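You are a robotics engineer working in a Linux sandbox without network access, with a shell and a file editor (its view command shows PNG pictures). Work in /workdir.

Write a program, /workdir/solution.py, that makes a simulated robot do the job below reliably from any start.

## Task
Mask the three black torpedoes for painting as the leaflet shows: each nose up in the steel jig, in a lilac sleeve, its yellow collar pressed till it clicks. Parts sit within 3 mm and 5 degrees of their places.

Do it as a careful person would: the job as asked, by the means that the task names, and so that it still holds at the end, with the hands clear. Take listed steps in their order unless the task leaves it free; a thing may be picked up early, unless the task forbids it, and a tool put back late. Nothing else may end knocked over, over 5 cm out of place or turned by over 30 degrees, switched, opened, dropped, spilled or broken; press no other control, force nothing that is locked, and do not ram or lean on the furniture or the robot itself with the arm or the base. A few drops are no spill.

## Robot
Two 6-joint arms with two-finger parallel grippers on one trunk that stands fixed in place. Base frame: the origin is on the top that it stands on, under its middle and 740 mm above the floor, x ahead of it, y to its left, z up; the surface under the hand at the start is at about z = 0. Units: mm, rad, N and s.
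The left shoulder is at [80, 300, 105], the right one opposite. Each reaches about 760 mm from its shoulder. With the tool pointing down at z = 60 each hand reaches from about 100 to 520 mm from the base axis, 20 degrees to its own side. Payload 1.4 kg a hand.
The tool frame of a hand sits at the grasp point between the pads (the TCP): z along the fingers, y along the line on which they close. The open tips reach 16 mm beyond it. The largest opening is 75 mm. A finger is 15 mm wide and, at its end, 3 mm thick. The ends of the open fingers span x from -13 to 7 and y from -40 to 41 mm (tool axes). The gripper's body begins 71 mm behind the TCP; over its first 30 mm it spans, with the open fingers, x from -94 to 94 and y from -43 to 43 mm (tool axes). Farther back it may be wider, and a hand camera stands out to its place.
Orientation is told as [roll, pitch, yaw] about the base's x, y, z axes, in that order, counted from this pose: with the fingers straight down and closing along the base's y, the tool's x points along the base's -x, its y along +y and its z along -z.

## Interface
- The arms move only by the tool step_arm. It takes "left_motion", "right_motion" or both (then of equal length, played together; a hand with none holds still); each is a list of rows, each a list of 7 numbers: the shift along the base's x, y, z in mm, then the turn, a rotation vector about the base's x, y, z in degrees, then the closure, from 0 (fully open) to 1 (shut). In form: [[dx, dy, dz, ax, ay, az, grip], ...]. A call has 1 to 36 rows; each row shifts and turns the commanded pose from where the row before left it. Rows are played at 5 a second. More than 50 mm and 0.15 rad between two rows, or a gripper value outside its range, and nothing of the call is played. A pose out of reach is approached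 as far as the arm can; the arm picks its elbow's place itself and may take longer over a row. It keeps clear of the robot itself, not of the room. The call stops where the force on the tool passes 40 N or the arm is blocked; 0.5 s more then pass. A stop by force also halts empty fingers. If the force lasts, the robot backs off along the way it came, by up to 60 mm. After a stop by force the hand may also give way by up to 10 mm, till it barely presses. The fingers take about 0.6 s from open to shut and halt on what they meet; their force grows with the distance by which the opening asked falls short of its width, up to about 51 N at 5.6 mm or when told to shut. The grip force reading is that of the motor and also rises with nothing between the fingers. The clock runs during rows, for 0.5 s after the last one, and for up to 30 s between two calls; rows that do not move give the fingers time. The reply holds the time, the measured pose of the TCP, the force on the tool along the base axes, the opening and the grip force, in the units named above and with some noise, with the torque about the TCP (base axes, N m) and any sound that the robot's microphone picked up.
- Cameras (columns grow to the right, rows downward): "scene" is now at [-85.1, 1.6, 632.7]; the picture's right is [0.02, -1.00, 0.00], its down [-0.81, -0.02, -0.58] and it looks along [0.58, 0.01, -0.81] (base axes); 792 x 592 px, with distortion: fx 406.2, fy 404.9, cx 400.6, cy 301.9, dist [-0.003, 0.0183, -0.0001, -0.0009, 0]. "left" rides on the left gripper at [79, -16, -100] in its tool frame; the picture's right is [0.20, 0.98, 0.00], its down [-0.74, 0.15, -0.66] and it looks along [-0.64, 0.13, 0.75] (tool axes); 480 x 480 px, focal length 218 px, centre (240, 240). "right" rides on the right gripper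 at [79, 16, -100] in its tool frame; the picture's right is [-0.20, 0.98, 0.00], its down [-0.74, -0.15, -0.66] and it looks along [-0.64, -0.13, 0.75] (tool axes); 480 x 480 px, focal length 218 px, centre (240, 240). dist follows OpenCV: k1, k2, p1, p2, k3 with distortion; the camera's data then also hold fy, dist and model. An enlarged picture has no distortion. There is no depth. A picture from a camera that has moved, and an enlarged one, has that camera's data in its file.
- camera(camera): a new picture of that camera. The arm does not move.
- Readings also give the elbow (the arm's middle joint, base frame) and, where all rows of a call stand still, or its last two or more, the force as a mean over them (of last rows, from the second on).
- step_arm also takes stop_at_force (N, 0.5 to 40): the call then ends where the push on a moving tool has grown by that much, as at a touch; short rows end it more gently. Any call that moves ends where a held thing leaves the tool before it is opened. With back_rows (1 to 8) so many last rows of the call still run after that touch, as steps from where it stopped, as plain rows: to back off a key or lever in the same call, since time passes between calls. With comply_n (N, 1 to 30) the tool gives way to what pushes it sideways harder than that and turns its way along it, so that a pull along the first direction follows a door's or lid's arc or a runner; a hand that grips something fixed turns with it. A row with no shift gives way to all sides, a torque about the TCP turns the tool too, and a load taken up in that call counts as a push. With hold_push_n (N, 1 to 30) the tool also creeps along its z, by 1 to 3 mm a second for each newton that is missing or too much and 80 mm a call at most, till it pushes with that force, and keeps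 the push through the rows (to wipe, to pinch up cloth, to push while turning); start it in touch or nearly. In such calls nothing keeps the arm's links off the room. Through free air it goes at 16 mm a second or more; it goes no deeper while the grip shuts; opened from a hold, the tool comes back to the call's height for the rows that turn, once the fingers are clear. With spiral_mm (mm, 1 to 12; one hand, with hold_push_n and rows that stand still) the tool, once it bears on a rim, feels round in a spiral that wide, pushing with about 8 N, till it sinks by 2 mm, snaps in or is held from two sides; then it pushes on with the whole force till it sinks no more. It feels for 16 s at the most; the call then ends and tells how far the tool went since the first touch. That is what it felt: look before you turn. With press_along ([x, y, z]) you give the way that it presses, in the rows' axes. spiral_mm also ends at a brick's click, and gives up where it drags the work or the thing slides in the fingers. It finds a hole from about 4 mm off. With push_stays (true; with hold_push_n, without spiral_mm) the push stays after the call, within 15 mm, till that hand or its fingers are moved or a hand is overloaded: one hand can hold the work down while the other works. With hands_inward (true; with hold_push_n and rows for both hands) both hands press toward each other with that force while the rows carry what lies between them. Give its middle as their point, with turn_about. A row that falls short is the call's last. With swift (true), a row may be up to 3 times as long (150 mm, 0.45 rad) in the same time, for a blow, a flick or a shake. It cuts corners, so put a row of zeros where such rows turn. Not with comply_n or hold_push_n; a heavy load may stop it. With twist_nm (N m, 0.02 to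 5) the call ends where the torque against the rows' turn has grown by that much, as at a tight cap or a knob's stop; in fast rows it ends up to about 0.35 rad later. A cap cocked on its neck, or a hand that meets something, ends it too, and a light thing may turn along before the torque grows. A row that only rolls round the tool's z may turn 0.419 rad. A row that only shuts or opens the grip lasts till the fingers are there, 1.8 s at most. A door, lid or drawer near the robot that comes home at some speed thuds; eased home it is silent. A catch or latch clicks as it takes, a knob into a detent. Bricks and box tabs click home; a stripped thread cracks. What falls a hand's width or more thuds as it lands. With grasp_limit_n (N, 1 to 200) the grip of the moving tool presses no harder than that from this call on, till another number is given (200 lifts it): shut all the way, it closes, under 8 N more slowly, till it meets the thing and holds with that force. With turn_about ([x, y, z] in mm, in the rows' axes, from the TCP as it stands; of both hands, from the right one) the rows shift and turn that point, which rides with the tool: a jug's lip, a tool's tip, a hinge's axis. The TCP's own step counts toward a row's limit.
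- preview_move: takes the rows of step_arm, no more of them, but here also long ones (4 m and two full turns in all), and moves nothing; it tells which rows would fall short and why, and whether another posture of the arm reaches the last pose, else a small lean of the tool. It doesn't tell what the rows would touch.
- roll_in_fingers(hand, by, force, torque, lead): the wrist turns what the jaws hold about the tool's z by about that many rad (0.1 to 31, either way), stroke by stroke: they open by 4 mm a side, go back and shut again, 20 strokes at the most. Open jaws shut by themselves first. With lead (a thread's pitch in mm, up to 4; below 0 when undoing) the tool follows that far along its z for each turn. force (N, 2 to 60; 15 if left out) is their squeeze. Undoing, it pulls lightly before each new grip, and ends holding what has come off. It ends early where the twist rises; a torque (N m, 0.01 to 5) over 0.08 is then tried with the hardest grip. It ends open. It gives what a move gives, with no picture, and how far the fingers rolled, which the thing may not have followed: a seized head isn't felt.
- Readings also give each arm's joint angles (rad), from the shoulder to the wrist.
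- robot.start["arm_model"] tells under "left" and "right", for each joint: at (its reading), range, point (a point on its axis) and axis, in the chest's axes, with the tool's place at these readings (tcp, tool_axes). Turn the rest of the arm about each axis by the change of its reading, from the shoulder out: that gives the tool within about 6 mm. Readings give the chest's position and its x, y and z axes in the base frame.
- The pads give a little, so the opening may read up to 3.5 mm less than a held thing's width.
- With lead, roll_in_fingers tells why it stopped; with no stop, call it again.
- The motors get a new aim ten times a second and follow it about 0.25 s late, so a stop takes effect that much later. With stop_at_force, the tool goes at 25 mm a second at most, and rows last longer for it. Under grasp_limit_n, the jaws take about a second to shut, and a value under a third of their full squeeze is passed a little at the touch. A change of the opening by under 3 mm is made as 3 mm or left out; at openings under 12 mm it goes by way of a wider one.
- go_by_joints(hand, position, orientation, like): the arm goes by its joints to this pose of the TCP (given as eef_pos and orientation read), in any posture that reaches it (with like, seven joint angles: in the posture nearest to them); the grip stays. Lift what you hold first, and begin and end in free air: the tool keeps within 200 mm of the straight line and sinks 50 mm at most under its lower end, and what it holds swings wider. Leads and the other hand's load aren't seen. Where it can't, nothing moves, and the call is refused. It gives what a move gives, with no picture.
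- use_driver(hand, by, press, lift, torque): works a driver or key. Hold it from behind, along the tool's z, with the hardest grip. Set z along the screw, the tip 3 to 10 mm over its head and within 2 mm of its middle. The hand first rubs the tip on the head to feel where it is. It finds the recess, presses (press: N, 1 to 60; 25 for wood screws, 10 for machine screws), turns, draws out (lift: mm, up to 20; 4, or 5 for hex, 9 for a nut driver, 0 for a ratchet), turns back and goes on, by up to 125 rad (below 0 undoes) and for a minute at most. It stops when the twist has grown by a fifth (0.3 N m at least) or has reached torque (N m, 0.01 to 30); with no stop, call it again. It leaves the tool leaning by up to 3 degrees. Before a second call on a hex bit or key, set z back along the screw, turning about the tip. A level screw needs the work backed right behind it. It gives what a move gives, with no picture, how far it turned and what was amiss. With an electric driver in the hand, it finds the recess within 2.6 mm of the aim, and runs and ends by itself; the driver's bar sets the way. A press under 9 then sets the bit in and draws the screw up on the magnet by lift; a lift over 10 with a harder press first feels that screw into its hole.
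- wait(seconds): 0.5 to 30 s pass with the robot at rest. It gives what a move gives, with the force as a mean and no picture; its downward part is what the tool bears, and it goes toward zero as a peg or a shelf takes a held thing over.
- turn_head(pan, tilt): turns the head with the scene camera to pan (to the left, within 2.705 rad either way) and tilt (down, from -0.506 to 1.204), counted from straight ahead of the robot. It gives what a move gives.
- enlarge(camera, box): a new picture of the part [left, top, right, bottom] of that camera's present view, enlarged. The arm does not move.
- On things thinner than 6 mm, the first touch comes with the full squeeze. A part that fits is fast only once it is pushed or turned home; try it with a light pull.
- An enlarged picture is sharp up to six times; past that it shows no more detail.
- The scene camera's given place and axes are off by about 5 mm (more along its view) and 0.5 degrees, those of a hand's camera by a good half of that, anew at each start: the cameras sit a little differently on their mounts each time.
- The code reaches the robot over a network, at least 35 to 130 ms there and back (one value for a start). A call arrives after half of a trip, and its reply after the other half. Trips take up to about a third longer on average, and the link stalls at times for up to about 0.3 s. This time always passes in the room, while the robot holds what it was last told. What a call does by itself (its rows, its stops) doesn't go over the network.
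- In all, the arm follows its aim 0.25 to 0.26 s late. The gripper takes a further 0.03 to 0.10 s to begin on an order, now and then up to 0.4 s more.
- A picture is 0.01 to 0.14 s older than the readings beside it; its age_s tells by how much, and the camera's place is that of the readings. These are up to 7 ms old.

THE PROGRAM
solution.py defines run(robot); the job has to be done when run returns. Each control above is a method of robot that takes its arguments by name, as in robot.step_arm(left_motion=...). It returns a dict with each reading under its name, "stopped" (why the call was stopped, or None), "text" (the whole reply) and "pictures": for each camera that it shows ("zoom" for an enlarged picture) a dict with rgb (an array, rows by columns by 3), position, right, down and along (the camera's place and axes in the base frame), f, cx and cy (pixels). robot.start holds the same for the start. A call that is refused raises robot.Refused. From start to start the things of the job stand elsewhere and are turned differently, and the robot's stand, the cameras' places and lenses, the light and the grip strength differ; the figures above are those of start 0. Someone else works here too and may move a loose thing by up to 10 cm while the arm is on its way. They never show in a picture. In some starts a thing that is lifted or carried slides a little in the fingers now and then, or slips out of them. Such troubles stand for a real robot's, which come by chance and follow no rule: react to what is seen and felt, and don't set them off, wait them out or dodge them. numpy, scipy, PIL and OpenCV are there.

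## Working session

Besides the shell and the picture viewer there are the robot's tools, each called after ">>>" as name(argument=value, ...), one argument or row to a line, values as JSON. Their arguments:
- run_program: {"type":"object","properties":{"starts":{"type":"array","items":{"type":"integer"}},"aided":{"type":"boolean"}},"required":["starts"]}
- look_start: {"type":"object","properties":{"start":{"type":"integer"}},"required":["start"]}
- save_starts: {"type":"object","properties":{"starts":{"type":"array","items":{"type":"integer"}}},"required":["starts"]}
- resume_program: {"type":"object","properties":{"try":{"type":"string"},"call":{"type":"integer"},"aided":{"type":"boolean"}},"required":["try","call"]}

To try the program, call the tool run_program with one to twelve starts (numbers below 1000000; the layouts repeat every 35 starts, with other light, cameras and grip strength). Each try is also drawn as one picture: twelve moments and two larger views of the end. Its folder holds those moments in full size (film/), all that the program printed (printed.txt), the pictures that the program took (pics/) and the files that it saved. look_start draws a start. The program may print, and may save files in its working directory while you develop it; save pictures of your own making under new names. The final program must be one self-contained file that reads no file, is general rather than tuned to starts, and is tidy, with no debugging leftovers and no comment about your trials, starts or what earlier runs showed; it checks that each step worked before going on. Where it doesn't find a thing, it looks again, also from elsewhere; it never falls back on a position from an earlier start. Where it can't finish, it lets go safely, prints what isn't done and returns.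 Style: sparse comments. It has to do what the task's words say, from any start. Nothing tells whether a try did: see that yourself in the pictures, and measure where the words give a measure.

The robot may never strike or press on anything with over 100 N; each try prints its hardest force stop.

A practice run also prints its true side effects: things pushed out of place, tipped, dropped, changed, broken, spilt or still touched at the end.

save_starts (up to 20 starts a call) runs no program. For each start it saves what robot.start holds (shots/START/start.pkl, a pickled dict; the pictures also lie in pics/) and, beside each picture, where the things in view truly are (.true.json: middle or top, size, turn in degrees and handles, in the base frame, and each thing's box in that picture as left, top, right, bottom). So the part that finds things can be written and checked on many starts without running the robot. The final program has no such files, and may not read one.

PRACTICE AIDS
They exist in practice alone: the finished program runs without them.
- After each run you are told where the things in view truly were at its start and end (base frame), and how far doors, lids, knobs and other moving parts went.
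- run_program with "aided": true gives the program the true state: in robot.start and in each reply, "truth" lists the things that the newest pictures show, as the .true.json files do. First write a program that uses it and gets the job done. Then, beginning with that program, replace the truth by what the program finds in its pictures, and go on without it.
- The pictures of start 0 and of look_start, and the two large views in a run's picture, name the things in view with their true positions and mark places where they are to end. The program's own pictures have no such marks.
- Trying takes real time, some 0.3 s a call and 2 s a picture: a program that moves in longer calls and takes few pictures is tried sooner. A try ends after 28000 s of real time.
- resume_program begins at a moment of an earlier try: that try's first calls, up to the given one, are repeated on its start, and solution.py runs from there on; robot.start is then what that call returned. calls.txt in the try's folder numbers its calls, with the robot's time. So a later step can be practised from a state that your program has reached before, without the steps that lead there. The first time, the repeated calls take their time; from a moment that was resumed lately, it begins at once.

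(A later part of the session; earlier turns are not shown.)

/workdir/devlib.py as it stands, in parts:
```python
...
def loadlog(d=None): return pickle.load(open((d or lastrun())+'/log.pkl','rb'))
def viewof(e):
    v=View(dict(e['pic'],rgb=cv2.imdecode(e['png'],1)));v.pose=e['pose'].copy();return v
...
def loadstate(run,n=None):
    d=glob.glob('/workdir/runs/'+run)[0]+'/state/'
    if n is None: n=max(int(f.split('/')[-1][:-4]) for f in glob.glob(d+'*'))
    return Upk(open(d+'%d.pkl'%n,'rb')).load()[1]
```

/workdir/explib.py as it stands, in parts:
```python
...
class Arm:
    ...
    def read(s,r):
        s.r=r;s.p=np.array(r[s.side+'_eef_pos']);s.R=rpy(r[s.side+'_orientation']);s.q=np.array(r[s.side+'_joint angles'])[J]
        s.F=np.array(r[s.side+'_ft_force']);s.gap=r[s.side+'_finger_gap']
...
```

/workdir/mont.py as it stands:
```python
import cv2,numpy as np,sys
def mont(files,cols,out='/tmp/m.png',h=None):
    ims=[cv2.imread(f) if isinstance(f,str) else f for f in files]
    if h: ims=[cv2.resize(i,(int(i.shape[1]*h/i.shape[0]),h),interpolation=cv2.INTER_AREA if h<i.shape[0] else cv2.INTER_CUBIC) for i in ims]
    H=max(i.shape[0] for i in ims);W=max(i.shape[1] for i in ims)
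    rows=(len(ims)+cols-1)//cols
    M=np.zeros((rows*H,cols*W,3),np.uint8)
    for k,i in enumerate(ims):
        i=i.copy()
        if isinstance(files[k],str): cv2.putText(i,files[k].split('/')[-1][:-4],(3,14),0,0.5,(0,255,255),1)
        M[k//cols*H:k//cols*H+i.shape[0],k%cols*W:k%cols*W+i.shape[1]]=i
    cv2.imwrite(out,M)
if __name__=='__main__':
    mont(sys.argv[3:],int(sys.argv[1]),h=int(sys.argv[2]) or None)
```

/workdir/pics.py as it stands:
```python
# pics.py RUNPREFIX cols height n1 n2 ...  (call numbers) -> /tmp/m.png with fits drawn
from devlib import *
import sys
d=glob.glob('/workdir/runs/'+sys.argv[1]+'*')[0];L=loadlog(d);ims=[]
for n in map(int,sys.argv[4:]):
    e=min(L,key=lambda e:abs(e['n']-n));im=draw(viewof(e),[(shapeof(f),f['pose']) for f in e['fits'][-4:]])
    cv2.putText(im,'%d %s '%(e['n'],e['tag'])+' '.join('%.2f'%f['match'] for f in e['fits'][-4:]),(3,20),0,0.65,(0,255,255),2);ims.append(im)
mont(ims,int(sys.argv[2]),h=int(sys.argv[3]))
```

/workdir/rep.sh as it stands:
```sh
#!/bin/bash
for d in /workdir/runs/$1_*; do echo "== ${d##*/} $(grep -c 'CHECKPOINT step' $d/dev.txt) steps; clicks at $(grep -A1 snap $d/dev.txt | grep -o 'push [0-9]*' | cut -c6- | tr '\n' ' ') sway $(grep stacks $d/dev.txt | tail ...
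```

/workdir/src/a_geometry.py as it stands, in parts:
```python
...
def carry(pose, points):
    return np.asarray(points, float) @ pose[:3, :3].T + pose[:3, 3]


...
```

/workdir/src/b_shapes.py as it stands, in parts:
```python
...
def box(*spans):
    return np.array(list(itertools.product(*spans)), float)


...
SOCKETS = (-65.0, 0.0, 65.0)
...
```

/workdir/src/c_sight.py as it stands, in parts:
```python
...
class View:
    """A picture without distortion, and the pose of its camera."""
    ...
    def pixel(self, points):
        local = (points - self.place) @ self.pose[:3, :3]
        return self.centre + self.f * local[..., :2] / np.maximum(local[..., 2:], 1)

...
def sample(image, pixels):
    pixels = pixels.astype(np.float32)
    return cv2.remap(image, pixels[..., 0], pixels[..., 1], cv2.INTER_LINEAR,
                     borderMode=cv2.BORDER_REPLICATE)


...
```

>>> run_program(
  starts=[84,85,86,87,88,89,100,101,102,103,113,115],
)

```text
start 84: the program ran to its end; ended at 538 s after 400 calls; force stops 0; side effects: none; picture: runs/027_start84/film.png
truly, at the start (base frame, mm): primed torpedo middle [407.0, 80.0, 94.0], turned -90.0 degrees; lilac masking sleeve middle [437.0, -300.0, 59.0], turned -90.0 degrees; primed torpedo middle [372.0, 135.0, 94.0], turned -90.0 degrees; lilac masking sleeve middle [402.0, -355.0, 59.0], turned -90.0 degrees; primed torpedo middle [337.0, 190.0, 94.0], turned -90.0 degrees; lilac masking sleeve middle [367.0, -410.0, 59.0], turned -90.0 degrees; yellow masking collar middle [290.0, -141.0, 16.0], turned 59.0 degrees; yellow masking collar middle [208.0, 16.0, 16.0], turned 139.0 degrees; yellow masking collar middle [271.0, -67.0, 16.0], turned -125.0 degrees; spray jig middle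 [387.0, -110.0, 33.0], turned -90.0 degrees; masking board middle [357.0, -110.0, 28.0], turned -90.0 degrees; leaflet middle [642.0, -110.0, 133.0], turned -90.0 degrees
truly, at the end (base frame, mm): primed torpedo middle [387.0, -45.0, 100.0], turned -115.0 degrees; lilac masking sleeve middle [387.0, -175.0, 105.0], turned -71.0 degrees; primed torpedo middle [387.0, -110.0, 100.0], turned -132.0 degrees; lilac masking sleeve middle [387.0, -110.0, 105.0], turned -64.0 degrees; primed torpedo middle [387.0, -175.0, 100.0], turned -128.0 degrees; lilac masking sleeve middle [387.0, -45.0, 105.0], turned -59.0 degrees; yellow masking collar middle [387.0, -110.0, 160.0], turned 67.0 degrees; yellow masking collar middle [387.0, -175.0, 160.0], turned 94.0 degrees; yellow masking collar middle [387.0, -45.0, 160.0], turned -112.0 degrees; blue tray middle [247.0, 635.0, 13.0], turned -90.0 degrees; spray jig middle [387.0, -110.0, 33.0], turned -90.0 degrees; masking board middle [357.0, -110.0, 28.0], turned -90.0 degrees
All three torpedoes are masked.

start 85: the program ran to its end; ended at 539 s after 415 calls; force stops 0; side effects: none; picture: runs/027_start85/film.png
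truly, at the start (base frame, mm): primed torpedo middle [408.0, 280.0, 94.0], turned -91.0 degrees; lilac masking sleeve middle [437.0, -100.0, 59.0], turned -90.0 degrees; primed torpedo middle [372.0, 335.0, 94.0], turned -90.0 degrees; lilac masking sleeve middle [402.0, -155.0, 59.0], turned -90.0 degrees; primed torpedo middle [337.0, 390.0, 94.0], turned -90.0 degrees; lilac masking sleeve middle [367.0, -210.0, 59.0], turned -90.0 degrees; yellow masking collar middle [184.0, -63.0, 16.0], turned -54.0 degrees; yellow masking collar middle [186.0, 13.0, 16.0], turned -175.0 degrees; yellow masking collar middle [185.0, 62.0, 16.0], turned -4.0 degrees; spray jig middle [387.0, 90.0, 33.0], turned -90.0 degrees; masking board middle [357.0, 90.0, 28.0], turned -90.0 degrees; leaflet middle [646.0, 97.0, 133.0], turned -89.0 degrees
truly, at the end (base frame, mm): primed torpedo middle [387.0, 155.0, 100.0], turned -112.0 degrees; lilac masking sleeve middle [387.0, 25.0, 105.0], turned -76.0 degrees; primed torpedo middle [387.0, 90.0, 100.0], turned -130.0 degrees; lilac masking sleeve middle [387.0, 90.0, 105.0], turned -57.0 degrees; primed torpedo middle [387.0, 25.0, 100.0], turned -133.0 degrees; lilac masking sleeve middle [387.0, 155.0, 105.0], turned -56.0 degrees; yellow masking collar middle [387.0, 25.0, 160.0], turned -36.0 degrees; yellow masking collar middle [387.0, 90.0, 160.0], turned -140.0 degrees; yellow masking collar middle [387.0, 155.0, 160.0], turned 35.0 degrees; masking board middle [357.0, 90.0, 28.0], turned -90.0 degrees; spray jig middle [387.0, 90.0, 33.0], turned -90.0 degrees
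All three torpedoes are masked.

start 86: the program ran to its end; ended at 543 s after 412 calls; force stops 0; side effects: none; picture: runs/027_start86/film.png
truly, at the start (base frame, mm): primed torpedo middle [407.0, 80.0, 94.0], turned -90.0 degrees; lilac masking sleeve middle [437.0, -300.0, 59.0], turned -90.0 degrees; primed torpedo middle [372.0, 135.0, 94.0], turned -90.0 degrees; lilac masking sleeve middle [402.0, -355.0, 59.0], turned -90.0 degrees; primed torpedo middle [337.0, 190.0, 94.0], turned -90.0 degrees; lilac masking sleeve middle [367.0, -410.0, 59.0], turned -90.0 degrees; yellow masking collar middle [237.0, -338.0, 16.0], turned 26.0 degrees; yellow masking collar middle [293.0, -102.0, 16.0], turned -32.0 degrees; yellow masking collar middle [267.0, -400.0, 16.0], turned -129.0 degrees; spray jig middle [387.0, -110.0, 33.0], turned -90.0 degrees; masking board middle [357.0, -110.0, 28.0], turned -90.0 degrees; leaflet middle [645.0, -114.0, 133.0], turned -91.0 degrees; blue tray middle [247.0, 635.0, 13.0], turned -90.0 degrees
truly, at the end (base frame, mm): primed torpedo middle [387.0, -45.0, 100.0], turned -115.0 degrees; lilac masking sleeve middle [387.0, -175.0, 105.0], turned -66.0 degrees; primed torpedo middle [387.0, -110.0, 100.0], turned -131.0 degrees; lilac masking sleeve middle [387.0, -110.0, 105.0], turned -60.0 degrees; primed torpedo middle [387.0, -175.0, 100.0], turned -131.0 degrees; lilac masking sleeve middle [387.0, -45.0, 105.0], turned -60.0 degrees; yellow masking collar middle [387.0, -175.0, 160.0], turned 90.0 degrees; yellow masking collar middle [387.0, -45.0, 160.0], turned -36.0 degrees; yellow masking collar middle [387.0, -110.0, 160.0], turned -37.0 degrees; blue tray middle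 [247.0, 635.0, 13.0], turned -90.0 degrees; spray jig middle [387.0, -110.0, 33.0], turned -90.0 degrees; masking board middle [357.0, -110.0, 28.0], turned -90.0 degrees
All three torpedoes are masked.

start 87: the program ran to its end; ended at 538 s after 418 calls; force stops 0; side effects: none; picture: runs/027_start87/film.png
truly, at the start (base frame, mm): primed torpedo middle [407.0, 80.0, 94.0], turned -90.0 degrees; lilac masking sleeve middle [437.0, -300.0, 59.0], turned -90.0 degrees; primed torpedo middle [372.0, 135.0, 94.0], turned -90.0 degrees; lilac masking sleeve middle [402.0, -355.0, 59.0], turned -90.0 degrees; primed torpedo middle [337.0, 190.0, 94.0], turned -90.0 degrees; lilac masking sleeve middle [367.0, -410.0, 59.0], turned -90.0 degrees; yellow masking collar middle [206.0, 1.0, 16.0], turned -2.0 degrees; yellow masking collar middle [298.0, -318.0, 16.0], turned 33.0 degrees; yellow masking collar middle [310.0, -460.0, 16.0], turned 102.0 degrees; spray jig middle [387.0, -110.0, 33.0], turned -90.0 degrees; masking board middle [357.0, -110.0, 28.0], turned -90.0 degrees; leaflet middle [648.0, -112.0, 133.0], turned -90.0 degrees; blue tray middle [247.0, 635.0, 13.0], turned -90.0 degrees
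truly, at the end (base frame, mm): primed torpedo middle [387.0, -45.0, 100.0], turned -109.0 degrees; lilac masking sleeve middle [387.0, -175.0, 105.0], turned -69.0 degrees; primed torpedo middle [387.0, -110.0, 100.0], turned -132.0 degrees; lilac masking sleeve middle [387.0, -110.0, 105.0], turned -63.0 degrees; primed torpedo middle [387.0, -175.0, 100.0], turned -130.0 degrees; lilac masking sleeve middle [387.0, -45.0, 105.0], turned -60.0 degrees; yellow masking collar middle [387.0, -110.0, 160.0], turned -25.0 degrees; yellow masking collar middle [387.0, -175.0, 160.0], turned 69.0 degrees; yellow masking collar middle [387.0, -45.0, 160.0], turned -163.0 degrees; blue tray middle [247.0, 635.0, 13.0], turned -90.0 degrees; spray jig middle [387.0, -110.0, 33.0], turned -90.0 degrees; masking board middle [357.0, -110.0, 28.0], turned -90.0 degrees
All three torpedoes are masked.

start 88: the program ran to its end; ended at 647 s after 478 calls; force stops 0; side effects: none; picture: runs/027_start88/film.png
truly, at the start (base frame, mm): primed torpedo middle [407.0, 130.0, 94.0], turned -90.0 degrees; lilac masking sleeve middle [437.0, -250.0, 59.0], turned -90.0 degrees; primed torpedo middle [372.0, 185.0, 94.0], turned -90.0 degrees; lilac masking sleeve middle [402.0, -305.0, 59.0], turned -90.0 degrees; primed torpedo middle [337.0, 240.0, 94.0], turned -90.0 degrees; lilac masking sleeve middle [367.0, -360.0, 59.0], turned -90.0 degrees; yellow masking collar middle [285.0, -378.0, 16.0], turned -62.0 degrees; yellow masking collar middle [278.0, -52.0, 16.0], turned 5.0 degrees; yellow masking collar middle [258.0, -314.0, 16.0], turned 14.0 degrees; spray jig middle [387.0, -60.0, 33.0], turned -90.0 degrees; masking board middle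 [357.0, -60.0, 28.0], turned -90.0 degrees; leaflet middle [642.0, -60.0, 133.0], turned -90.0 degrees; blue tray middle [247.0, 685.0, 13.0], turned -90.0 degrees
truly, at the end (base frame, mm): primed torpedo middle [387.0, 5.0, 100.0], turned -107.0 degrees; lilac masking sleeve middle [387.0, -125.0, 105.0], turned -70.0 degrees; primed torpedo middle [387.0, -60.0, 100.0], turned -113.0 degrees; lilac masking sleeve middle [387.0, -60.0, 105.0], turned -76.0 degrees; primed torpedo middle [387.0, -125.0, 100.0], turned -130.0 degrees; lilac masking sleeve middle [387.0, 5.0, 105.0], turned -55.0 degrees; yellow masking collar middle [387.0, -60.0, 160.0], turned 16.0 degrees; yellow masking collar middle [387.0, 5.0, 160.0], turned 25.0 degrees; yellow masking collar middle [387.0, -125.0, 160.0], turned 73.0 degrees; blue tray middle [247.0, 685.0, 13.0], turned -90.0 degrees
All three torpedoes are masked.

start 89: the program ran to its end; ended at 570 s after 433 calls; force stops 0; side effects: none; picture: runs/027_start89/film.png
truly, at the start (base frame, mm): primed torpedo middle [407.0, 80.0, 94.0], turned -90.0 degrees; lilac masking sleeve middle [437.0, -300.0, 59.0], turned -90.0 degrees; primed torpedo middle [372.0, 135.0, 94.0], turned -90.0 degrees; lilac masking sleeve middle [402.0, -356.0, 59.0], turned -74.0 degrees; primed torpedo middle [337.0, 190.0, 94.0], turned -90.0 degrees; lilac masking sleeve middle [367.0, -410.0, 59.0], turned -90.0 degrees; yellow masking collar middle [206.0, -11.0, 16.0], turned -63.0 degrees; yellow masking collar middle [242.0, -344.0, 16.0], turned -146.0 degrees; yellow masking collar middle [316.0, -429.0, 16.0], turned -109.0 degrees; blue tray middle [247.0, 635.0, 13.0], turned -90.0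 degrees; spray jig middle [387.0, -110.0, 33.0], turned -90.0 degrees; masking board middle [357.0, -110.0, 28.0], turned -90.0 degrees
truly, at the end (base frame, mm): primed torpedo middle [387.0, -45.0, 100.0], turned -118.0 degrees; lilac masking sleeve middle [387.0, -175.0, 105.0], turned -67.0 degrees; primed torpedo middle [387.0, -110.0, 100.0], turned -131.0 degrees; lilac masking sleeve middle [387.0, -110.0, 105.0], turned -49.0 degrees; primed torpedo middle [387.0, -175.0, 100.0], turned -130.0 degrees; lilac masking sleeve middle [387.0, -45.0, 105.0], turned -57.0 degrees; yellow masking collar middle [387.0, -45.0, 160.0], turned -64.0 degrees; yellow masking collar middle [387.0, -110.0, 160.0], turned -56.0 degrees; yellow masking collar middle [387.0, -175.0, 160.0], turned -123.0 degrees; blue tray middle [247.0, 635.0, 13.0], turned -90.0 degrees; spray jig middle [387.0, -110.0, 33.0], turned -90.0 degrees; masking board middle [357.0, -110.0, 28.0], turned -90.0 degrees
the collar is not between the fingers
All three torpedoes are masked.

start 100: the program ran to its end; ended at 581 s after 445 calls; force stops 0; side effects: none; picture: runs/027_start100/film.png
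truly, at the start (base frame, mm): primed torpedo middle [407.0, 280.0, 94.0], turned -90.0 degrees; lilac masking sleeve middle [437.0, -100.0, 59.0], turned -90.0 degrees; primed torpedo middle [372.0, 335.0, 94.0], turned -90.0 degrees; lilac masking sleeve middle [402.0, -155.0, 59.0], turned -90.0 degrees; primed torpedo middle [337.0, 390.0, 94.0], turned -90.0 degrees; lilac masking sleeve middle [367.0, -210.0, 59.0], turned -90.0 degrees; yellow masking collar middle [306.0, -225.0, 16.0], turned 120.0 degrees; yellow masking collar middle [214.0, 99.0, 16.0], turned 109.0 degrees; yellow masking collar middle [190.0, 27.0, 16.0], turned 114.0 degrees; spray jig middle [387.0, 90.0, 33.0], turned -90.0 degrees; masking board middle [357.0, 90.0, 28.0], turned -90.0 degrees; leaflet middle [649.0, 89.0, 133.0], turned -91.0 degrees
truly, at the end (base frame, mm): primed torpedo middle [387.0, 155.0, 100.0], turned -122.0 degrees; lilac masking sleeve middle [387.0, 25.0, 105.0], turned -78.0 degrees; primed torpedo middle [387.0, 90.0, 100.0], turned -129.0 degrees; lilac masking sleeve middle [387.0, 90.0, 105.0], turned -56.0 degrees; primed torpedo middle [387.0, 25.0, 100.0], turned -132.0 degrees; lilac masking sleeve middle [387.0, 155.0, 105.0], turned -57.0 degrees; yellow masking collar middle [387.0, 155.0, 160.0], turned 158.0 degrees; yellow masking collar middle [387.0, 25.0, 160.0], turned 94.0 degrees; yellow masking collar middle [387.0, 90.0, 160.0], turned 91.0 degrees; masking board middle [357.0, 90.0, 28.0], turned -90.0 degrees; spray jig middle [387.0, 90.0, 33.0], turned -90.0 degrees
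the collar is not between the fingers
All three torpedoes are masked.

start 101: the program ran to its end; ended at 568 s after 423 calls; force stops 0; side effects: none; picture: runs/027_start101/film.png
truly, at the start (base frame, mm): primed torpedo middle [407.0, 80.0, 94.0], turned -90.0 degrees; lilac masking sleeve middle [437.0, -300.0, 59.0], turned -90.0 degrees; primed torpedo middle [372.0, 135.0, 94.0], turned -90.0 degrees; lilac masking sleeve middle [402.0, -355.0, 59.0], turned -90.0 degrees; primed torpedo middle [337.0, 190.0, 94.0], turned -90.0 degrees; lilac masking sleeve middle [367.0, -410.0, 59.0], turned -90.0 degrees; yellow masking collar middle [292.0, -253.0, 16.0], turned 165.0 degrees; yellow masking collar middle [290.0, 28.0, 16.0], turned 147.0 degrees; yellow masking collar middle [279.0, -124.0, 16.0], turned 23.0 degrees; spray jig middle [387.0, -110.0, 33.0], turned -90.0 degrees; masking board middle [357.0, -110.0, 28.0], turned -90.0 degrees; leaflet middle [642.0, -110.0, 133.0], turned -90.0 degrees; blue tray middle [247.0, 635.0, 13.0], turned -90.0 degrees
truly, at the end (base frame, mm): primed torpedo middle [387.0, -45.0, 100.0], turned -116.0 degrees; lilac masking sleeve middle [387.0, -175.0, 105.0], turned -78.0 degrees; primed torpedo middle [387.0, -110.0, 100.0], turned -130.0 degrees; lilac masking sleeve middle [387.0, -110.0, 105.0], turned -57.0 degrees; primed torpedo middle [387.0, -175.0, 100.0], turned -133.0 degrees; lilac masking sleeve middle [387.0, -45.0, 105.0], turned -59.0 degrees; yellow masking collar middle [387.0, -175.0, 160.0], turned -168.0 degrees; yellow masking collar middle [387.0, -45.0, 160.0], turned 158.0 degrees; yellow masking collar middle [387.0, -110.0, 160.0],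 turned 18.0 degrees; blue tray middle [247.0, 635.0, 13.0], turned -90.0 degrees; spray jig middle [387.0, -110.0, 33.0], turned -90.0 degrees; masking board middle [357.0, -110.0, 28.0], turned -90.0 degrees
All three torpedoes are masked.

start 102: the program ran to its end; ended at 576 s after 419 calls; force stops 0; side effects: none; picture: runs/027_start102/film.png
truly, at the start (base frame, mm): primed torpedo middle [407.0, 280.0, 94.0], turned -90.0 degrees; lilac masking sleeve middle [437.0, -100.0, 59.0], turned -90.0 degrees; primed torpedo middle [372.0, 335.0, 94.0], turned -90.0 degrees; lilac masking sleeve middle [402.0, -155.0, 59.0], turned -90.0 degrees; primed torpedo middle [337.0, 390.0, 94.0], turned -90.0 degrees; lilac masking sleeve middle [367.0, -210.0, 59.0], turned -90.0 degrees; yellow masking collar middle [197.0, -161.0, 16.0], turned 117.0 degrees; yellow masking collar middle [281.0, -136.0, 16.0], turned -117.0 degrees; yellow masking collar middle [198.0, -69.0, 16.0], turned -162.0 degrees; spray jig middle [387.0, 90.0, 33.0], turned -90.0 degrees; masking board middle [357.0, 90.0, 28.0], turned -90.0 degrees; leaflet middle [642.0, 90.0, 133.0], turned -90.0 degrees
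truly, at the end (base frame, mm): primed torpedo middle [387.0, 155.0, 100.0], turned -112.0 degrees; lilac masking sleeve middle [387.0, 25.0, 105.0], turned -79.0 degrees; primed torpedo middle [387.0, 90.0, 100.0], turned -129.0 degrees; lilac masking sleeve middle [387.0, 90.0, 105.0], turned -58.0 degrees; primed torpedo middle [387.0, 25.0, 100.0], turned -134.0 degrees; lilac masking sleeve middle [387.0, 155.0, 105.0], turned -56.0 degrees; yellow masking collar middle [387.0, 25.0, 160.0], turned 121.0 degrees; yellow masking collar middle [387.0, 90.0, 160.0], turned -122.0 degrees; yellow masking collar middle [387.0, 155.0, 160.0], turned -118.0 degrees; masking board middle [357.0, 90.0, 28.0], turned -90.0 degrees; spray jig middle [387.0, 90.0, 33.0], turned -90.0 degrees
the left arm stopped in row 8 (left hand): the held thing left the tool; the commanded pose is now the measured one
All three torpedoes are masked.

start 103: the program ran to its end; ended at 561 s after 417 calls; force stops 0; side effects: none; picture: runs/027_start103/film.png
truly, at the start (base frame, mm): primed torpedo middle [357.0, -20.0, 94.0], turned -90.0 degrees; lilac masking sleeve middle [387.0, -400.0, 59.0], turned -90.0 degrees; primed torpedo middle [322.0, 35.0, 94.0], turned -90.0 degrees; lilac masking sleeve middle [352.0, -455.0, 59.0], turned -90.0 degrees; primed torpedo middle [287.0, 90.0, 94.0], turned -90.0 degrees; yellow masking collar middle [236.0, -17.0, 16.0], turned 128.0 degrees; yellow masking collar middle [134.0, -166.0, 16.0], turned -5.0 degrees; yellow masking collar middle [180.0, -166.0, 16.0], turned 155.0 degrees; spray jig middle [337.0, -210.0, 33.0], turned -90.0 degrees; masking board middle [307.0, -210.0, 28.0], turned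 -90.0 degrees; leaflet middle [592.0, -210.0, 133.0], turned -90.0 degrees; blue tray middle [197.0, 535.0, 13.0], turned -90.0 degrees
truly, at the end (base frame, mm): primed torpedo middle [337.0, -145.0, 100.0], turned -118.0 degrees; lilac masking sleeve middle [337.0, -275.0, 105.0], turned -56.0 degrees; primed torpedo middle [337.0, -210.0, 100.0], turned -138.0 degrees; lilac masking sleeve middle [338.0, -210.0, 105.0], turned -57.0 degrees; primed torpedo middle [337.0, -275.0, 100.0], turned -122.0 degrees; lilac masking sleeve middle [337.0, -145.0, 105.0], turned -65.0 degrees; yellow masking collar middle [337.0, -145.0, 160.0], turned 113.0 degrees; yellow masking collar middle [337.0, -275.0, 160.0], turned -17.0 degrees; yellow masking collar middle [337.0, -210.0, 160.0], turned 160.0 degrees; spray jig middle [337.0, -210.0, 33.0], turned -90.0 degrees; masking board middle [307.0, -210.0, 28.0], turned -90.0 degrees; blue tray middle [197.0, 535.0, 13.0], turned -90.0 degrees; leaflet middle [592.0, -210.0, 133.0], turned -90.0 degrees
All three torpedoes are masked.

start 113: the program ran to its end; ended at 533 s after 411 calls; force stops 0; side effects: none; picture: runs/027_start113/film.png
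truly, at the start (base frame, mm): primed torpedo middle [407.0, 80.0, 94.0], turned -90.0 degrees; lilac masking sleeve middle [437.0, -300.0, 59.0], turned -90.0 degrees; primed torpedo middle [372.0, 135.0, 94.0], turned -90.0 degrees; lilac masking sleeve middle [402.0, -355.0, 59.0], turned -90.0 degrees; primed torpedo middle [337.0, 190.0, 94.0], turned -90.0 degrees; lilac masking sleeve middle [367.0, -410.0, 59.0], turned -90.0 degrees; yellow masking collar middle [242.0, -390.0, 16.0], turned 129.0 degrees; yellow masking collar middle [229.0, -50.0, 16.0], turned 16.0 degrees; yellow masking collar middle [303.0, -131.0, 16.0], turned -85.0 degrees; blue tray middle [247.0, 635.0, 13.0], turned -90.0 degrees; masking board middle [357.0, -110.0, 28.0], turned -90.0 degrees; spray jig middle [387.0, -110.0, 33.0], turned -90.0 degrees
truly, at the end (base frame, mm): primed torpedo middle [387.0, -45.0, 100.0], turned -118.0 degrees; lilac masking sleeve middle [387.0, -175.0, 105.0], turned -66.0 degrees; primed torpedo middle [387.0, -110.0, 100.0], turned -136.0 degrees; lilac masking sleeve middle [387.0, -110.0, 105.0], turned -56.0 degrees; primed torpedo middle [387.0, -175.0, 100.0], turned -131.0 degrees; lilac masking sleeve middle [387.0, -45.0, 105.0], turned -59.0 degrees; yellow masking collar middle [387.0, -110.0, 160.0], turned -142.0 degrees; yellow masking collar middle [387.0, -45.0, 160.0], turned 24.0 degrees; yellow masking collar middle [387.0, -175.0, 160.0], turned -88.0 degrees; spray jig middle [387.0, -110.0, 33.0], turned -90.0 degrees; blue tray middle [247.0, 635.0, 13.0], turned -90.0 degrees; masking board middle [357.0, -110.0, 28.0], turned -90.0 degrees
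All three torpedoes are masked.

start 115: the program ran to its end; ended at 594 s after 447 calls; force stops 0; side effects: none; picture: runs/027_start115/film.png
truly, at the start (base frame, mm): primed torpedo middle [357.0, 30.0, 94.0], turned -90.0 degrees; lilac masking sleeve middle [387.0, -349.0, 59.0], turned -87.0 degrees; primed torpedo middle [322.0, 85.0, 94.0], turned -90.0 degrees; lilac masking sleeve middle [352.0, -405.0, 59.0], turned -90.0 degrees; primed torpedo middle [287.0, 140.0, 94.0], turned -90.0 degrees; lilac masking sleeve middle [317.0, -460.0, 59.0], turned -90.0 degrees; yellow masking collar middle [212.0, -441.0, 16.0], turned 64.0 degrees; yellow masking collar middle [138.0, -195.0, 16.0], turned -43.0 degrees; yellow masking collar middle [179.0, -123.0, 16.0], turned -92.0 degrees; blue tray middle [197.0, 585.0, 13.0], turned -90.0 degrees; spray jig middle [337.0, -160.0, 33.0], turned -90.0 degrees; masking board middle [307.0, -160.0, 28.0], turned -90.0 degrees
truly, at the end (base frame, mm): primed torpedo middle [337.0, -95.0, 100.0], turned -117.0 degrees; lilac masking sleeve middle [337.0, -225.0, 105.0], turned -63.0 degrees; primed torpedo middle [337.0, -160.0, 100.0], turned -132.0 degrees; lilac masking sleeve middle [337.0, -160.0, 105.0], turned -57.0 degrees; primed torpedo middle [337.0, -225.0, 100.0], turned -123.0 degrees; lilac masking sleeve middle [337.0, -95.0, 105.0], turned -48.0 degrees; yellow masking collar middle [337.0, -160.0, 160.0], turned 152.0 degrees; yellow masking collar middle [337.0, -225.0, 160.0], turned 104.0 degrees; yellow masking collar middle [337.0, -95.0, 160.0], turned -55.0 degrees; spray jig middle [337.0, -160.0, 33.0], turned -90.0 degrees; blue tray middle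 [197.0, 585.0, 13.0], turned -90.0 degrees; masking board middle [307.0, -160.0, 28.0], turned -90.0 degrees
the collar is not where it was
All three torpedoes are masked.
```

```bash
cd /workdir; ./rep.sh 026; ./rep.sh 027
```

```text
== 026_start82 13 steps; clicks at 12 8 16  sway [0.1 0.3][-0.0 0.5][-0.1 0.4]
== 026_start83 13 steps; clicks at 16 12 12  sway [0.4 0.3][-0.1 -0.1][-0.3 0.4]
== 027_start100 14 steps; clicks at 16 12 12  sway [-0.2 0.3][-0.1 0.1][0.1 0.1]
[262 335s] TROUBLE the collar is not between the fingers
== 027_start101 13 steps; clicks at 16 12 20  sway [0.0 0.1][-0.2 0.2][-0.3 0.0]
== 027_start102 14 steps; clicks at 16 12 16  sway [-0.1 0.4][0.0 0.2][0.1 0.1]
[253 340s] TROUBLE the left arm stopped in row 8 (left hand): the held thing left the tool; the commanded pose is now the measured one
== 027_start103 13 steps; clicks at 16 8 12  sway [ 0.2 -0.0][0.4 0.0][-0.1 -0.3]
== 027_start113 13 steps; clicks at 16 8 8  sway [-0.1 0.0][ 0.0 -0.3][-0.4 -0.1]
== 027_start115 15 steps; clicks at 20 12 12  sway [ 0.1 -0.3][-0.1 -0.3][-0.0 -0.5]
[361 465s] TROUBLE the collar is not where it was
[384 512s] PUT DOWN 4.6s [243.6 -42.4  75.7]
== 027_start84 13 steps; clicks at 12 12 16  sway [-0.1 0.1][-0.2 0.1][-0.2 0.0]
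== 027_start85 13 steps; clicks at 12 8 12  sway [-0.1 0.1][0.3 0.1][0.1 0.1]
== 027_start86 13 steps; clicks at 8 16 12  sway [ 0.2 -0.2][-0.5 0.2][-0.3 -0.0]
== 027_start87 13 steps; clicks at 12 8 8  sway [0.5 0.6][0.2 0.4][-0.1 0.3]
== 027_start88 13 steps; clicks at 12 16 20  sway [-0.4 0.2][-0.5 0.0][-0.0 0.3]
== 027_start89 14 steps; clicks at 12 12 12  sway [0.0 0.2][-0.1 0.1][-0.4 -0.0]
[311 415s] TROUBLE the collar is not between the fingers
```

```bash
cd /workdir && for s in 89 100 102; do grep -B5 -A8 TROUBLE runs/027_start$s/dev.txt | grep -v stacks | cut -c1-170; echo; done; grep -E "PLAN|FIT|SEEK|CHECKPOINT step" runs/027_start88/dev.txt | cut -c1-120 | head -50
```

```text
[298 394s] PLAN 1.4s cost 0.4 right collar [ 314.8 -426.7   16.0] tilt 24 head -11
[299 398s]    grip (45.4,) gap 45.2 N 0.2
[301 401s]        fit anchor 1.00 1.00 [ 0.4 -5.9 -0.6 -0.1  0.1 -0.0]
[304 404s]        fit anchor 1.00 1.00 [ 0.6  1.7 -0.5 -0.1  0.1  0.0]
[311 415s]    grip (0, 2) gap 12.8 N 19.0
[311 415s] TROUBLE the collar is not between the fingers
[311 415s] CHECKPOINT step
[313 417s]    grip (37.9,) gap 38.2 N 0.0
[322 423s] SURVEY 0.6s [ 385.4 -107.9] c[ 241 -342   16] c[ 315 -426   16]
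[322 423s] PLAN 1.3s cost 0.8 right collar [ 240.7 -341.5   15.9] tilt 24 head -58
[323 426s]    grip (45.4,) gap 45.2 N 0.1
[325 430s]        fit anchor 1.00 1.00 [ 1.5 -3.1  0.5 -0.0  0.0 -0.0]
[328 433s]        fit anchor 1.00 1.00 [-0.5 -0.5 -0.1 -0.1  0.0 -0.0]

[251 314s] PLAN 2.7s cost 0.8 left collar [197.7  27.6  15.9] tilt 30 head -63
[252 318s]    grip (45.4,) gap 45.2 N 0.0
[254 324s]        fit anchor 1.00 1.00 [-1.2 -2.2  0.2 -0.0  0.1 -0.0]
[257 327s]        fit anchor 1.00 1.00 [ 1.4  0.9  0.3 -0.0  0.0  0.0]
[262 335s]    grip (0, 2) gap 13.7 N 11.8
[262 335s] TROUBLE the collar is not between the fingers
[262 335s] CHECKPOINT step
[264 338s]    grip (35.5,) gap 35.5 N 0.1
[272 346s] SURVEY 0.5s [395.1  90.7] c[222 100  16] c[198  28  16] c[ 314 -224   16]
[272 346s] PLAN 2.7s cost 0.9 left collar [221.6  99.5  15.9] tilt 30 head -36
[273 351s]    grip (45.4,) gap 45.2 N 0.1
[275 356s]        fit anchor 1.00 1.00 [-0.5 -1.7 -0.4  0.0  0.1  0.0]
[278 360s]        fit anchor 1.00 1.00 [ 0.4  0.8 -0.3 -0.0  0.1  0.0]

[244 322s]    grip (45.4,) gap 45.4 N 0.0
[246 329s]        fit anchor 1.00 1.00 [-1.8 -2.8  0.9 -0.0  0.1 -0.0]
[249 332s]        fit anchor 1.00 1.00 [ 0.1  0.7 -0.2 -0.0  0.0  0.0]
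[252 338s]    grip (0, 2) gap 19.0 N 2.9
[253 340s]    !! stopped in row 8 (left hand): the held thing left the tool; the commanded pose is now the measured one ['stopped in row 8 (left hand): the held thing lef
[253 340s] TROUBLE the left arm stopped in row 8 (left hand): the held thing left the tool; the commanded pose is now the measured one
[253 340s] CHECKPOINT step
[254 341s]    relax [-106.4 -291.6   -6.7] mouth -135.3 lean [ 0.5 -0.5] F [-0.7  0.0  0.9] gap 0.8 
[255 342s]    grip (23.8,) gap 23.8 N 0.0
[264 351s] SURVEY 0.6s [392.8  91.6] c[204 -68  16] c[ 204 -160   16] c[252 -73  16]
[264 351s] PLAN 2.8s cost 0.7 left collar [ 203.7 -159.9   15.9] tilt 30 head -73
[265 356s]    grip (45.4,) gap 45.8 N 0.1
[267 364s]        fit anchor 1.00 1.00 [-2.2 -3.1  1.8 -0.1  0.1 -0.0]

[0 0s] CHECKPOINT step
[33 33s] SEEK left (-35, 260, 235, 27)
[38 41s] PLAN 1.7s cost 0.0 left torpedo [342.0 233.8  94.1] tilt 45 head -13
[48 61s] FIT torpedo [ 393.4 -130.5   16.0] head -52
[65 84s] CHECKPOINT step
[74 90s] SEEK left (-35, 260, 235, 27)
[79 100s] PLAN 0.8s cost 0.0 left torpedo [377.0 179.1  94.1] tilt 45 head -21
[88 117s] FIT torpedo [393.2 -65.5  16.0] head -48
[105 138s] CHECKPOINT step
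[114 144s] SEEK left (-35, 260, 235, 27)
[120 155s] PLAN 0.5s cost 0.0 left torpedo [412.5 124.4  94.0] tilt 45 head -26
[129 171s] FIT torpedo [393.1  -0.5  16.0] head -42
[146 190s] CHECKPOINT step
[155 196s] SEEK left (-35, 260, 235, 27)
[167 219s] PLAN 3.3s cost 5.7 right sleeve [ 372.1 -364.2   59.0] tilt 52 head -12
[176 237s] FIT sleeve [393.0  -0.2  55.4] head 18
[194 264s] CHECKPOINT step
[203 271s] SEEK left (-35, 260, 235, 27)
[209 281s] PLAN 0.8s cost 3.6 right sleeve [ 406.9 -309.4   59.0] tilt 45 head -2
[221 300s] FIT sleeve [393.2 -65.1  55.4] head 11
[238 326s] CHECKPOINT step
[247 332s] SEEK left (-35, 260, 235, 27)
[252 342s] PLAN 0.4s cost 0.0 right sleeve [ 442.2 -254.9   58.9] tilt 45 head 7
[264 360s] FIT sleeve [ 393.4 -130.3   55.4] head 27
[279 383s] CHECKPOINT step
[288 388s] SEEK left (-35, 260, 235, 27)
[294 398s] PLAN 2.4s cost 1.6 right collar [282.2 -54.9  15.9] tilt 36 head 48
[308 423s] FIT collar [393.5  -0.7 153.4] head 66
[325 446s] CHECKPOINT step
[348 479s] CHECKPOINT step
[356 485s] PLAN 1.3s cost 1.0 right collar [ 291.6 -383.3   16.0] tilt 30 head -35
[371 508s] FIT collar [393.1 -65.6 153.4] head 47
[388 530s] CHECKPOINT step
[411 562s] CHECKPOINT step
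[418 567s] PLAN 0.7s cost 0.9 right collar [ 264.6 -319.4   15.9] tilt 30 head -35
[433 590s] FIT collar [ 393.3 -130.3  153.4] head 27
[450 611s] CHECKPOINT step
[472 642s] CHECKPOINT step
```

```bash
cd /workdir && sed -n 1,200p runs/027_start88/dev.txt | grep -E "SURVEY|guess|SEEK" | head -12 | cut -c1-220; python3 pics.py 027_start88 3 420 72 73 74 76 77 78
```

```text
[27 17s] SURVEY 3.4s [393.2 -65.5] t[377 179  94] t[342 234  94] t[413 124  94] s[ 372 -364   59] s[ 407 -309   59] s[ 442 -255   59] c[ 292 -383   16] c[ 264 -319   16]
[33 33s] SEEK left (-35, 260, 235, 27)
[37 36s]    guess left collar True [284.9 -54.9  15.9] 0.98
[74 90s] SURVEY 0.7s [393.2 -65.5] t[377 179  94] t[413 124  94] s[ 372 -364   59] s[ 407 -309   59] s[ 442 -255   59] c[ 292 -383   16] c[ 265 -319   16]
[74 90s] SEEK left (-35, 260, 235, 27)
[78 95s]    guess left collar True [282.4 -55.1  15.9] 0.98
[114 144s] SURVEY 0.8s [393.2 -65.5] t[413 124  94] s[ 372 -364   59] s[ 407 -309   59] s[ 442 -255   59] c[ 292 -383   16] c[ 264 -319   16]
[114 144s] SEEK left (-35, 260, 235, 27)
[117 150s]    guess scene collar True [371.9 237.7  16.0] 0.28
[119 150s]    guess left collar True [282.1 -55.0  15.9] 0.98
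[155 196s] SURVEY 0.8s [393.1 -65.5] s[ 372 -364   59] s[ 407 -309   59] s[ 442 -255   59] c[ 264 -319   16] c[ 292 -383   16]
[155 196s] SEEK left (-35, 260, 235, 27)
```

View /tmp/m.png

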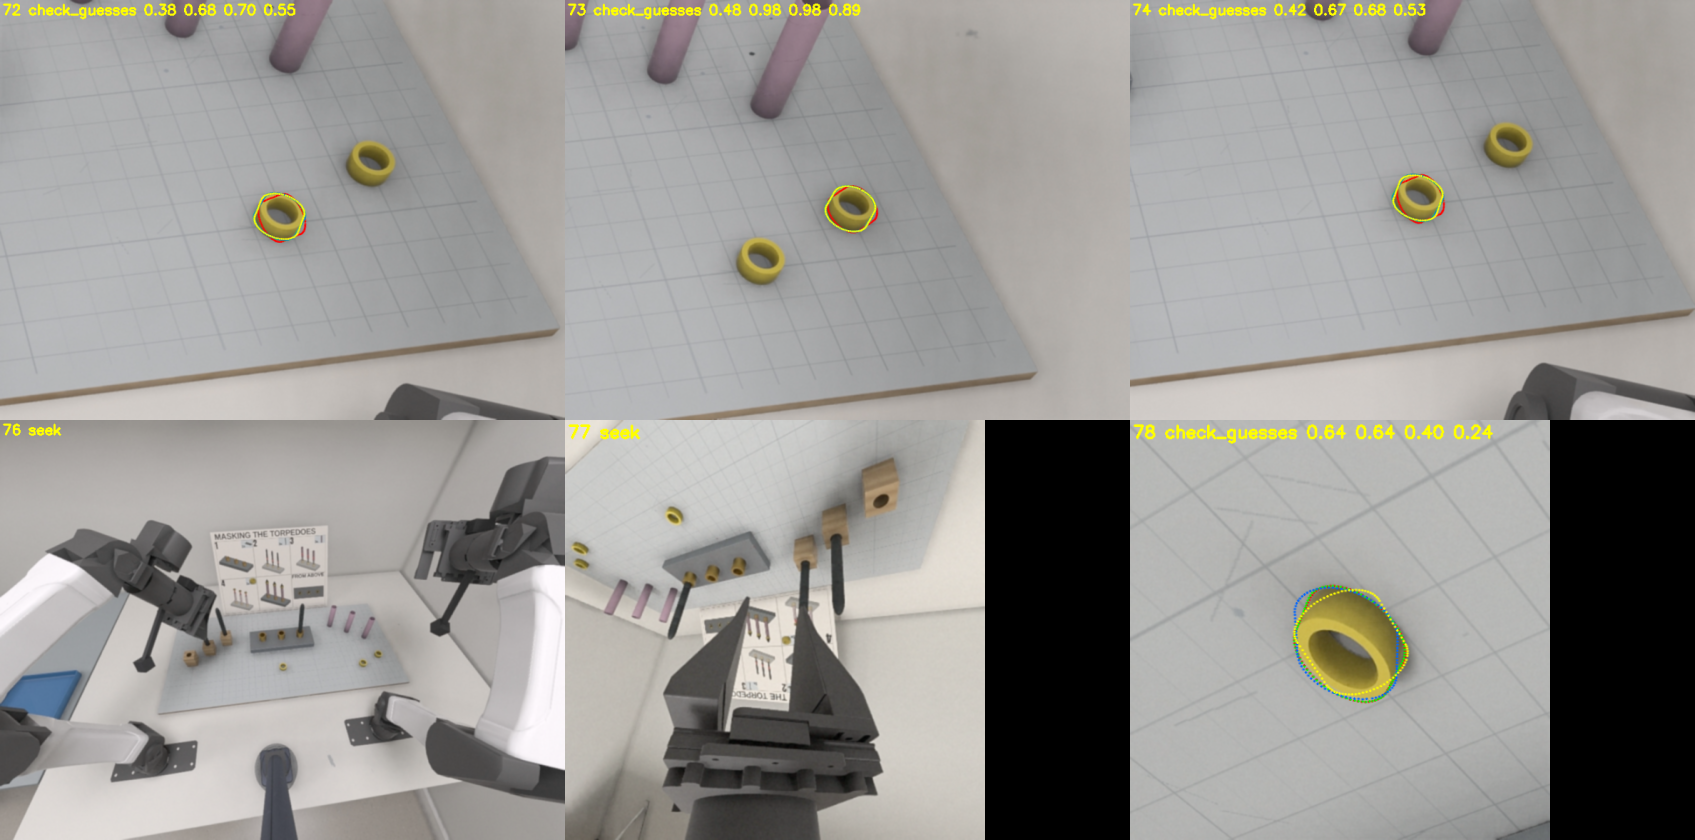

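```bash
cd /workdir; cat > /tmp/ys.py <<'E'
import sys;sys.path.insert(0,'/workdir')
from devlib import *
import os
D=[]
for d in sorted(glob.glob('/workdir/runs/0*')):
    if d.split('/')[-1][:3] not in('014','015','017','021','022','026','027') or not os.path.exists(d+'/log.pkl'): continue
    L=loadlog(d);e=[e for e in L if e['tag']=='survey'][0];e0=[e for e in L if e['tag']=='find_jig'][0]
    txt=open(d+'/dev.txt').read();l=[l for l in txt.split('\n') if 'SURVEY' in l][0]
    jig=[f for e2 in L if e2['n']<e['n'] for f in e2['fits'] if f['who']=='check_jig'][-1]['pose']
    P=[(k,np.array(p.split(),float)) for k,p in re.findall(r' ([cts])\[([^\]]*)\]',l)]
    if 'start88' in d: P.append(('c',np.array([284,-57,16.])))
    for x in (e,e0): x['fits']=[]
    D.append((d.split('/')[-1],e,e0,jig,P))
pickle.dump(D,open('/workdir/firsts.pkl','wb'));print(len(D))
E
python3 /tmp/ys.py; cat > /tmp/ys2.py <<'E'
import sys;sys.path.insert(0,'/workdir')
from devlib import *
rows=[]
for name,e,e0,jig,P in pickle.load(open('/workdir/firsts.pkl','rb')):
    v=viewof(e);C=v.colours-np.median(v.colours,(0,1))
    def kth(p,ch=1,r=8,k=9,C=C):
        u=v.pixel(p).round().astype(int);return np.sort(C[u[1]-r:u[1]+r+1,u[0]-r:u[0]+r+1,ch].ravel())[-k]
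    spots=v.pixel(carry(jig,box(range(-190,131,40),range(-360,361,40),[0])));B=v.colours-np.median(sample(v.colours,spots[None]),(0,1))
    line=lambda p,a,b:sample(B,v.pixel(p+np.linspace(a,b,10)[:,None]*Z)[None])[0]
    T=np.array([np.median(line(p,-25,70),0) for k,p in P if k=='t']);S=np.array([np.median(line(p,-40,35),0) for k,p in P if k=='s'])
    rows.append((min(kth(p) for k,p in P if k=='c'),name,v.f,min(kth(carry(jig,[0,y,35])) for y in SOCKETS),max(kth(p*[1,1,0]+35*Z) for k,p in P if k=='t'),T[:,0].min(),abs(T[:,1]).max(),S[:,2].min(),len(P)))
print('collar name f socket wood | torp dark, yellow | lilac')
for r in sorted(rows)[:10]+sorted(rows)[-3:]: print('%.2f %s %.0f %.2f %.2f | %.2f %.2f | %.2f %d'%r)
print(np.percentile([r[:1]+r[2:] for r in rows],[0,5,50,95,100],axis=0))
E
python3 /tmp/ys2.py
```

```text
61
collar name f socket wood | torp dark, yellow | lilac
1.60 027_start88 304 2.28 1.04 | -0.16 0.03 | 1.04 9
1.73 021_start14 314 2.07 1.05 | 3.94 0.04 | 1.27 9
1.76 014_start16 310 2.06 1.04 | 4.24 0.06 | 0.83 9
1.76 015_start14 314 2.03 1.06 | 4.17 0.05 | 1.30 9
1.80 027_start89 305 1.95 1.03 | 4.24 0.06 | 1.21 9
1.80 014_start26 318 2.57 1.05 | 3.49 0.05 | 1.17 9
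1.80 014_start14 314 2.13 1.05 | 3.91 0.05 | 1.24 9
1.84 015_start19 321 2.26 1.06 | 2.40 0.01 | 1.19 9
1.85 014_start12 315 2.02 1.08 | 4.02 0.06 | 1.26 9
1.86 017_start24 332 2.17 1.05 | 4.17 0.04 | 1.31 9
2.82 021_start37 397 1.98 1.06 | 2.07 0.06 | 1.20 9
2.84 027_start86 408 2.04 1.06 | 4.27 0.03 | 1.13 9
2.91 021_start39 415 2.25 1.09 | 4.25 0.08 | 1.29 9
[[  1.6  304.3    1.82   1.    -0.28   0.01   0.2    8.  ]
 [  1.76 310.3    1.86   1.02  -0.18   0.01   0.82   9.  ]
 [  2.25 344.3    2.03   1.06   3.32   0.05   1.24   9.  ]
 [  2.77 402.1    2.37   1.11   4.5    0.1    1.34   9.  ]
 [  2.91 415.4    2.57   1.21   4.53   0.19   1.39   9.  ]]
```

```bash
cd /workdir && python3 - <<'E'
from devlib import *
D=pickle.load(open('firsts.pkl','rb'))
for name,e,e0,jig,P in D:
    e['pose']=View(dict(e['pic'],rgb=np.zeros((4,4,3))),loadstate(name).bench.correction).pose
pickle.dump(D,open('firsts.pkl','wb'))
E
cat >> /tmp/ys2.py <<'E'
for k in (5,7):
    for r in sorted(rows,key=lambda r:r[k])[:5]: print('%.2f %s %.0f %.2f %.2f | %.2f %.2f | %.2f %d'%r)
E
python3 /tmp/ys2.py | tail -15
```

```text
[[  1.73 304.3    1.82   1.     4.01   0.03   1.18   8.  ]
 [  1.78 310.3    1.86   1.02   4.13   0.04   1.21   9.  ]
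 [  2.29 344.3    2.03   1.06   4.24   0.06   1.28   9.  ]
 [  2.77 402.1    2.37   1.11   4.44   0.09   1.33   9.  ]
 [  2.91 415.4    2.57   1.21   4.55   0.11   1.36   9.  ]]
2.66 022_start80 386 2.03 1.06 | 4.01 0.08 | 1.28 9
1.80 014_start26 318 2.57 1.05 | 4.05 0.07 | 1.18 9
1.94 017_start45 325 2.14 1.05 | 4.06 0.05 | 1.26 9
2.73 026_start82 408 2.04 1.08 | 4.13 0.07 | 1.29 9
2.14 027_start115 340 1.96 1.06 | 4.13 0.07 | 1.28 9
1.84 015_start19 321 2.26 1.06 | 4.16 0.05 | 1.18 9
1.80 014_start26 318 2.57 1.05 | 4.05 0.07 | 1.18 9
2.29 021_start36 383 2.13 1.07 | 4.44 0.04 | 1.20 9
1.90 014_start19 321 2.47 1.06 | 4.21 0.05 | 1.21 9
2.11 021_start40 326 1.89 1.05 | 4.17 0.05 | 1.22 9
```

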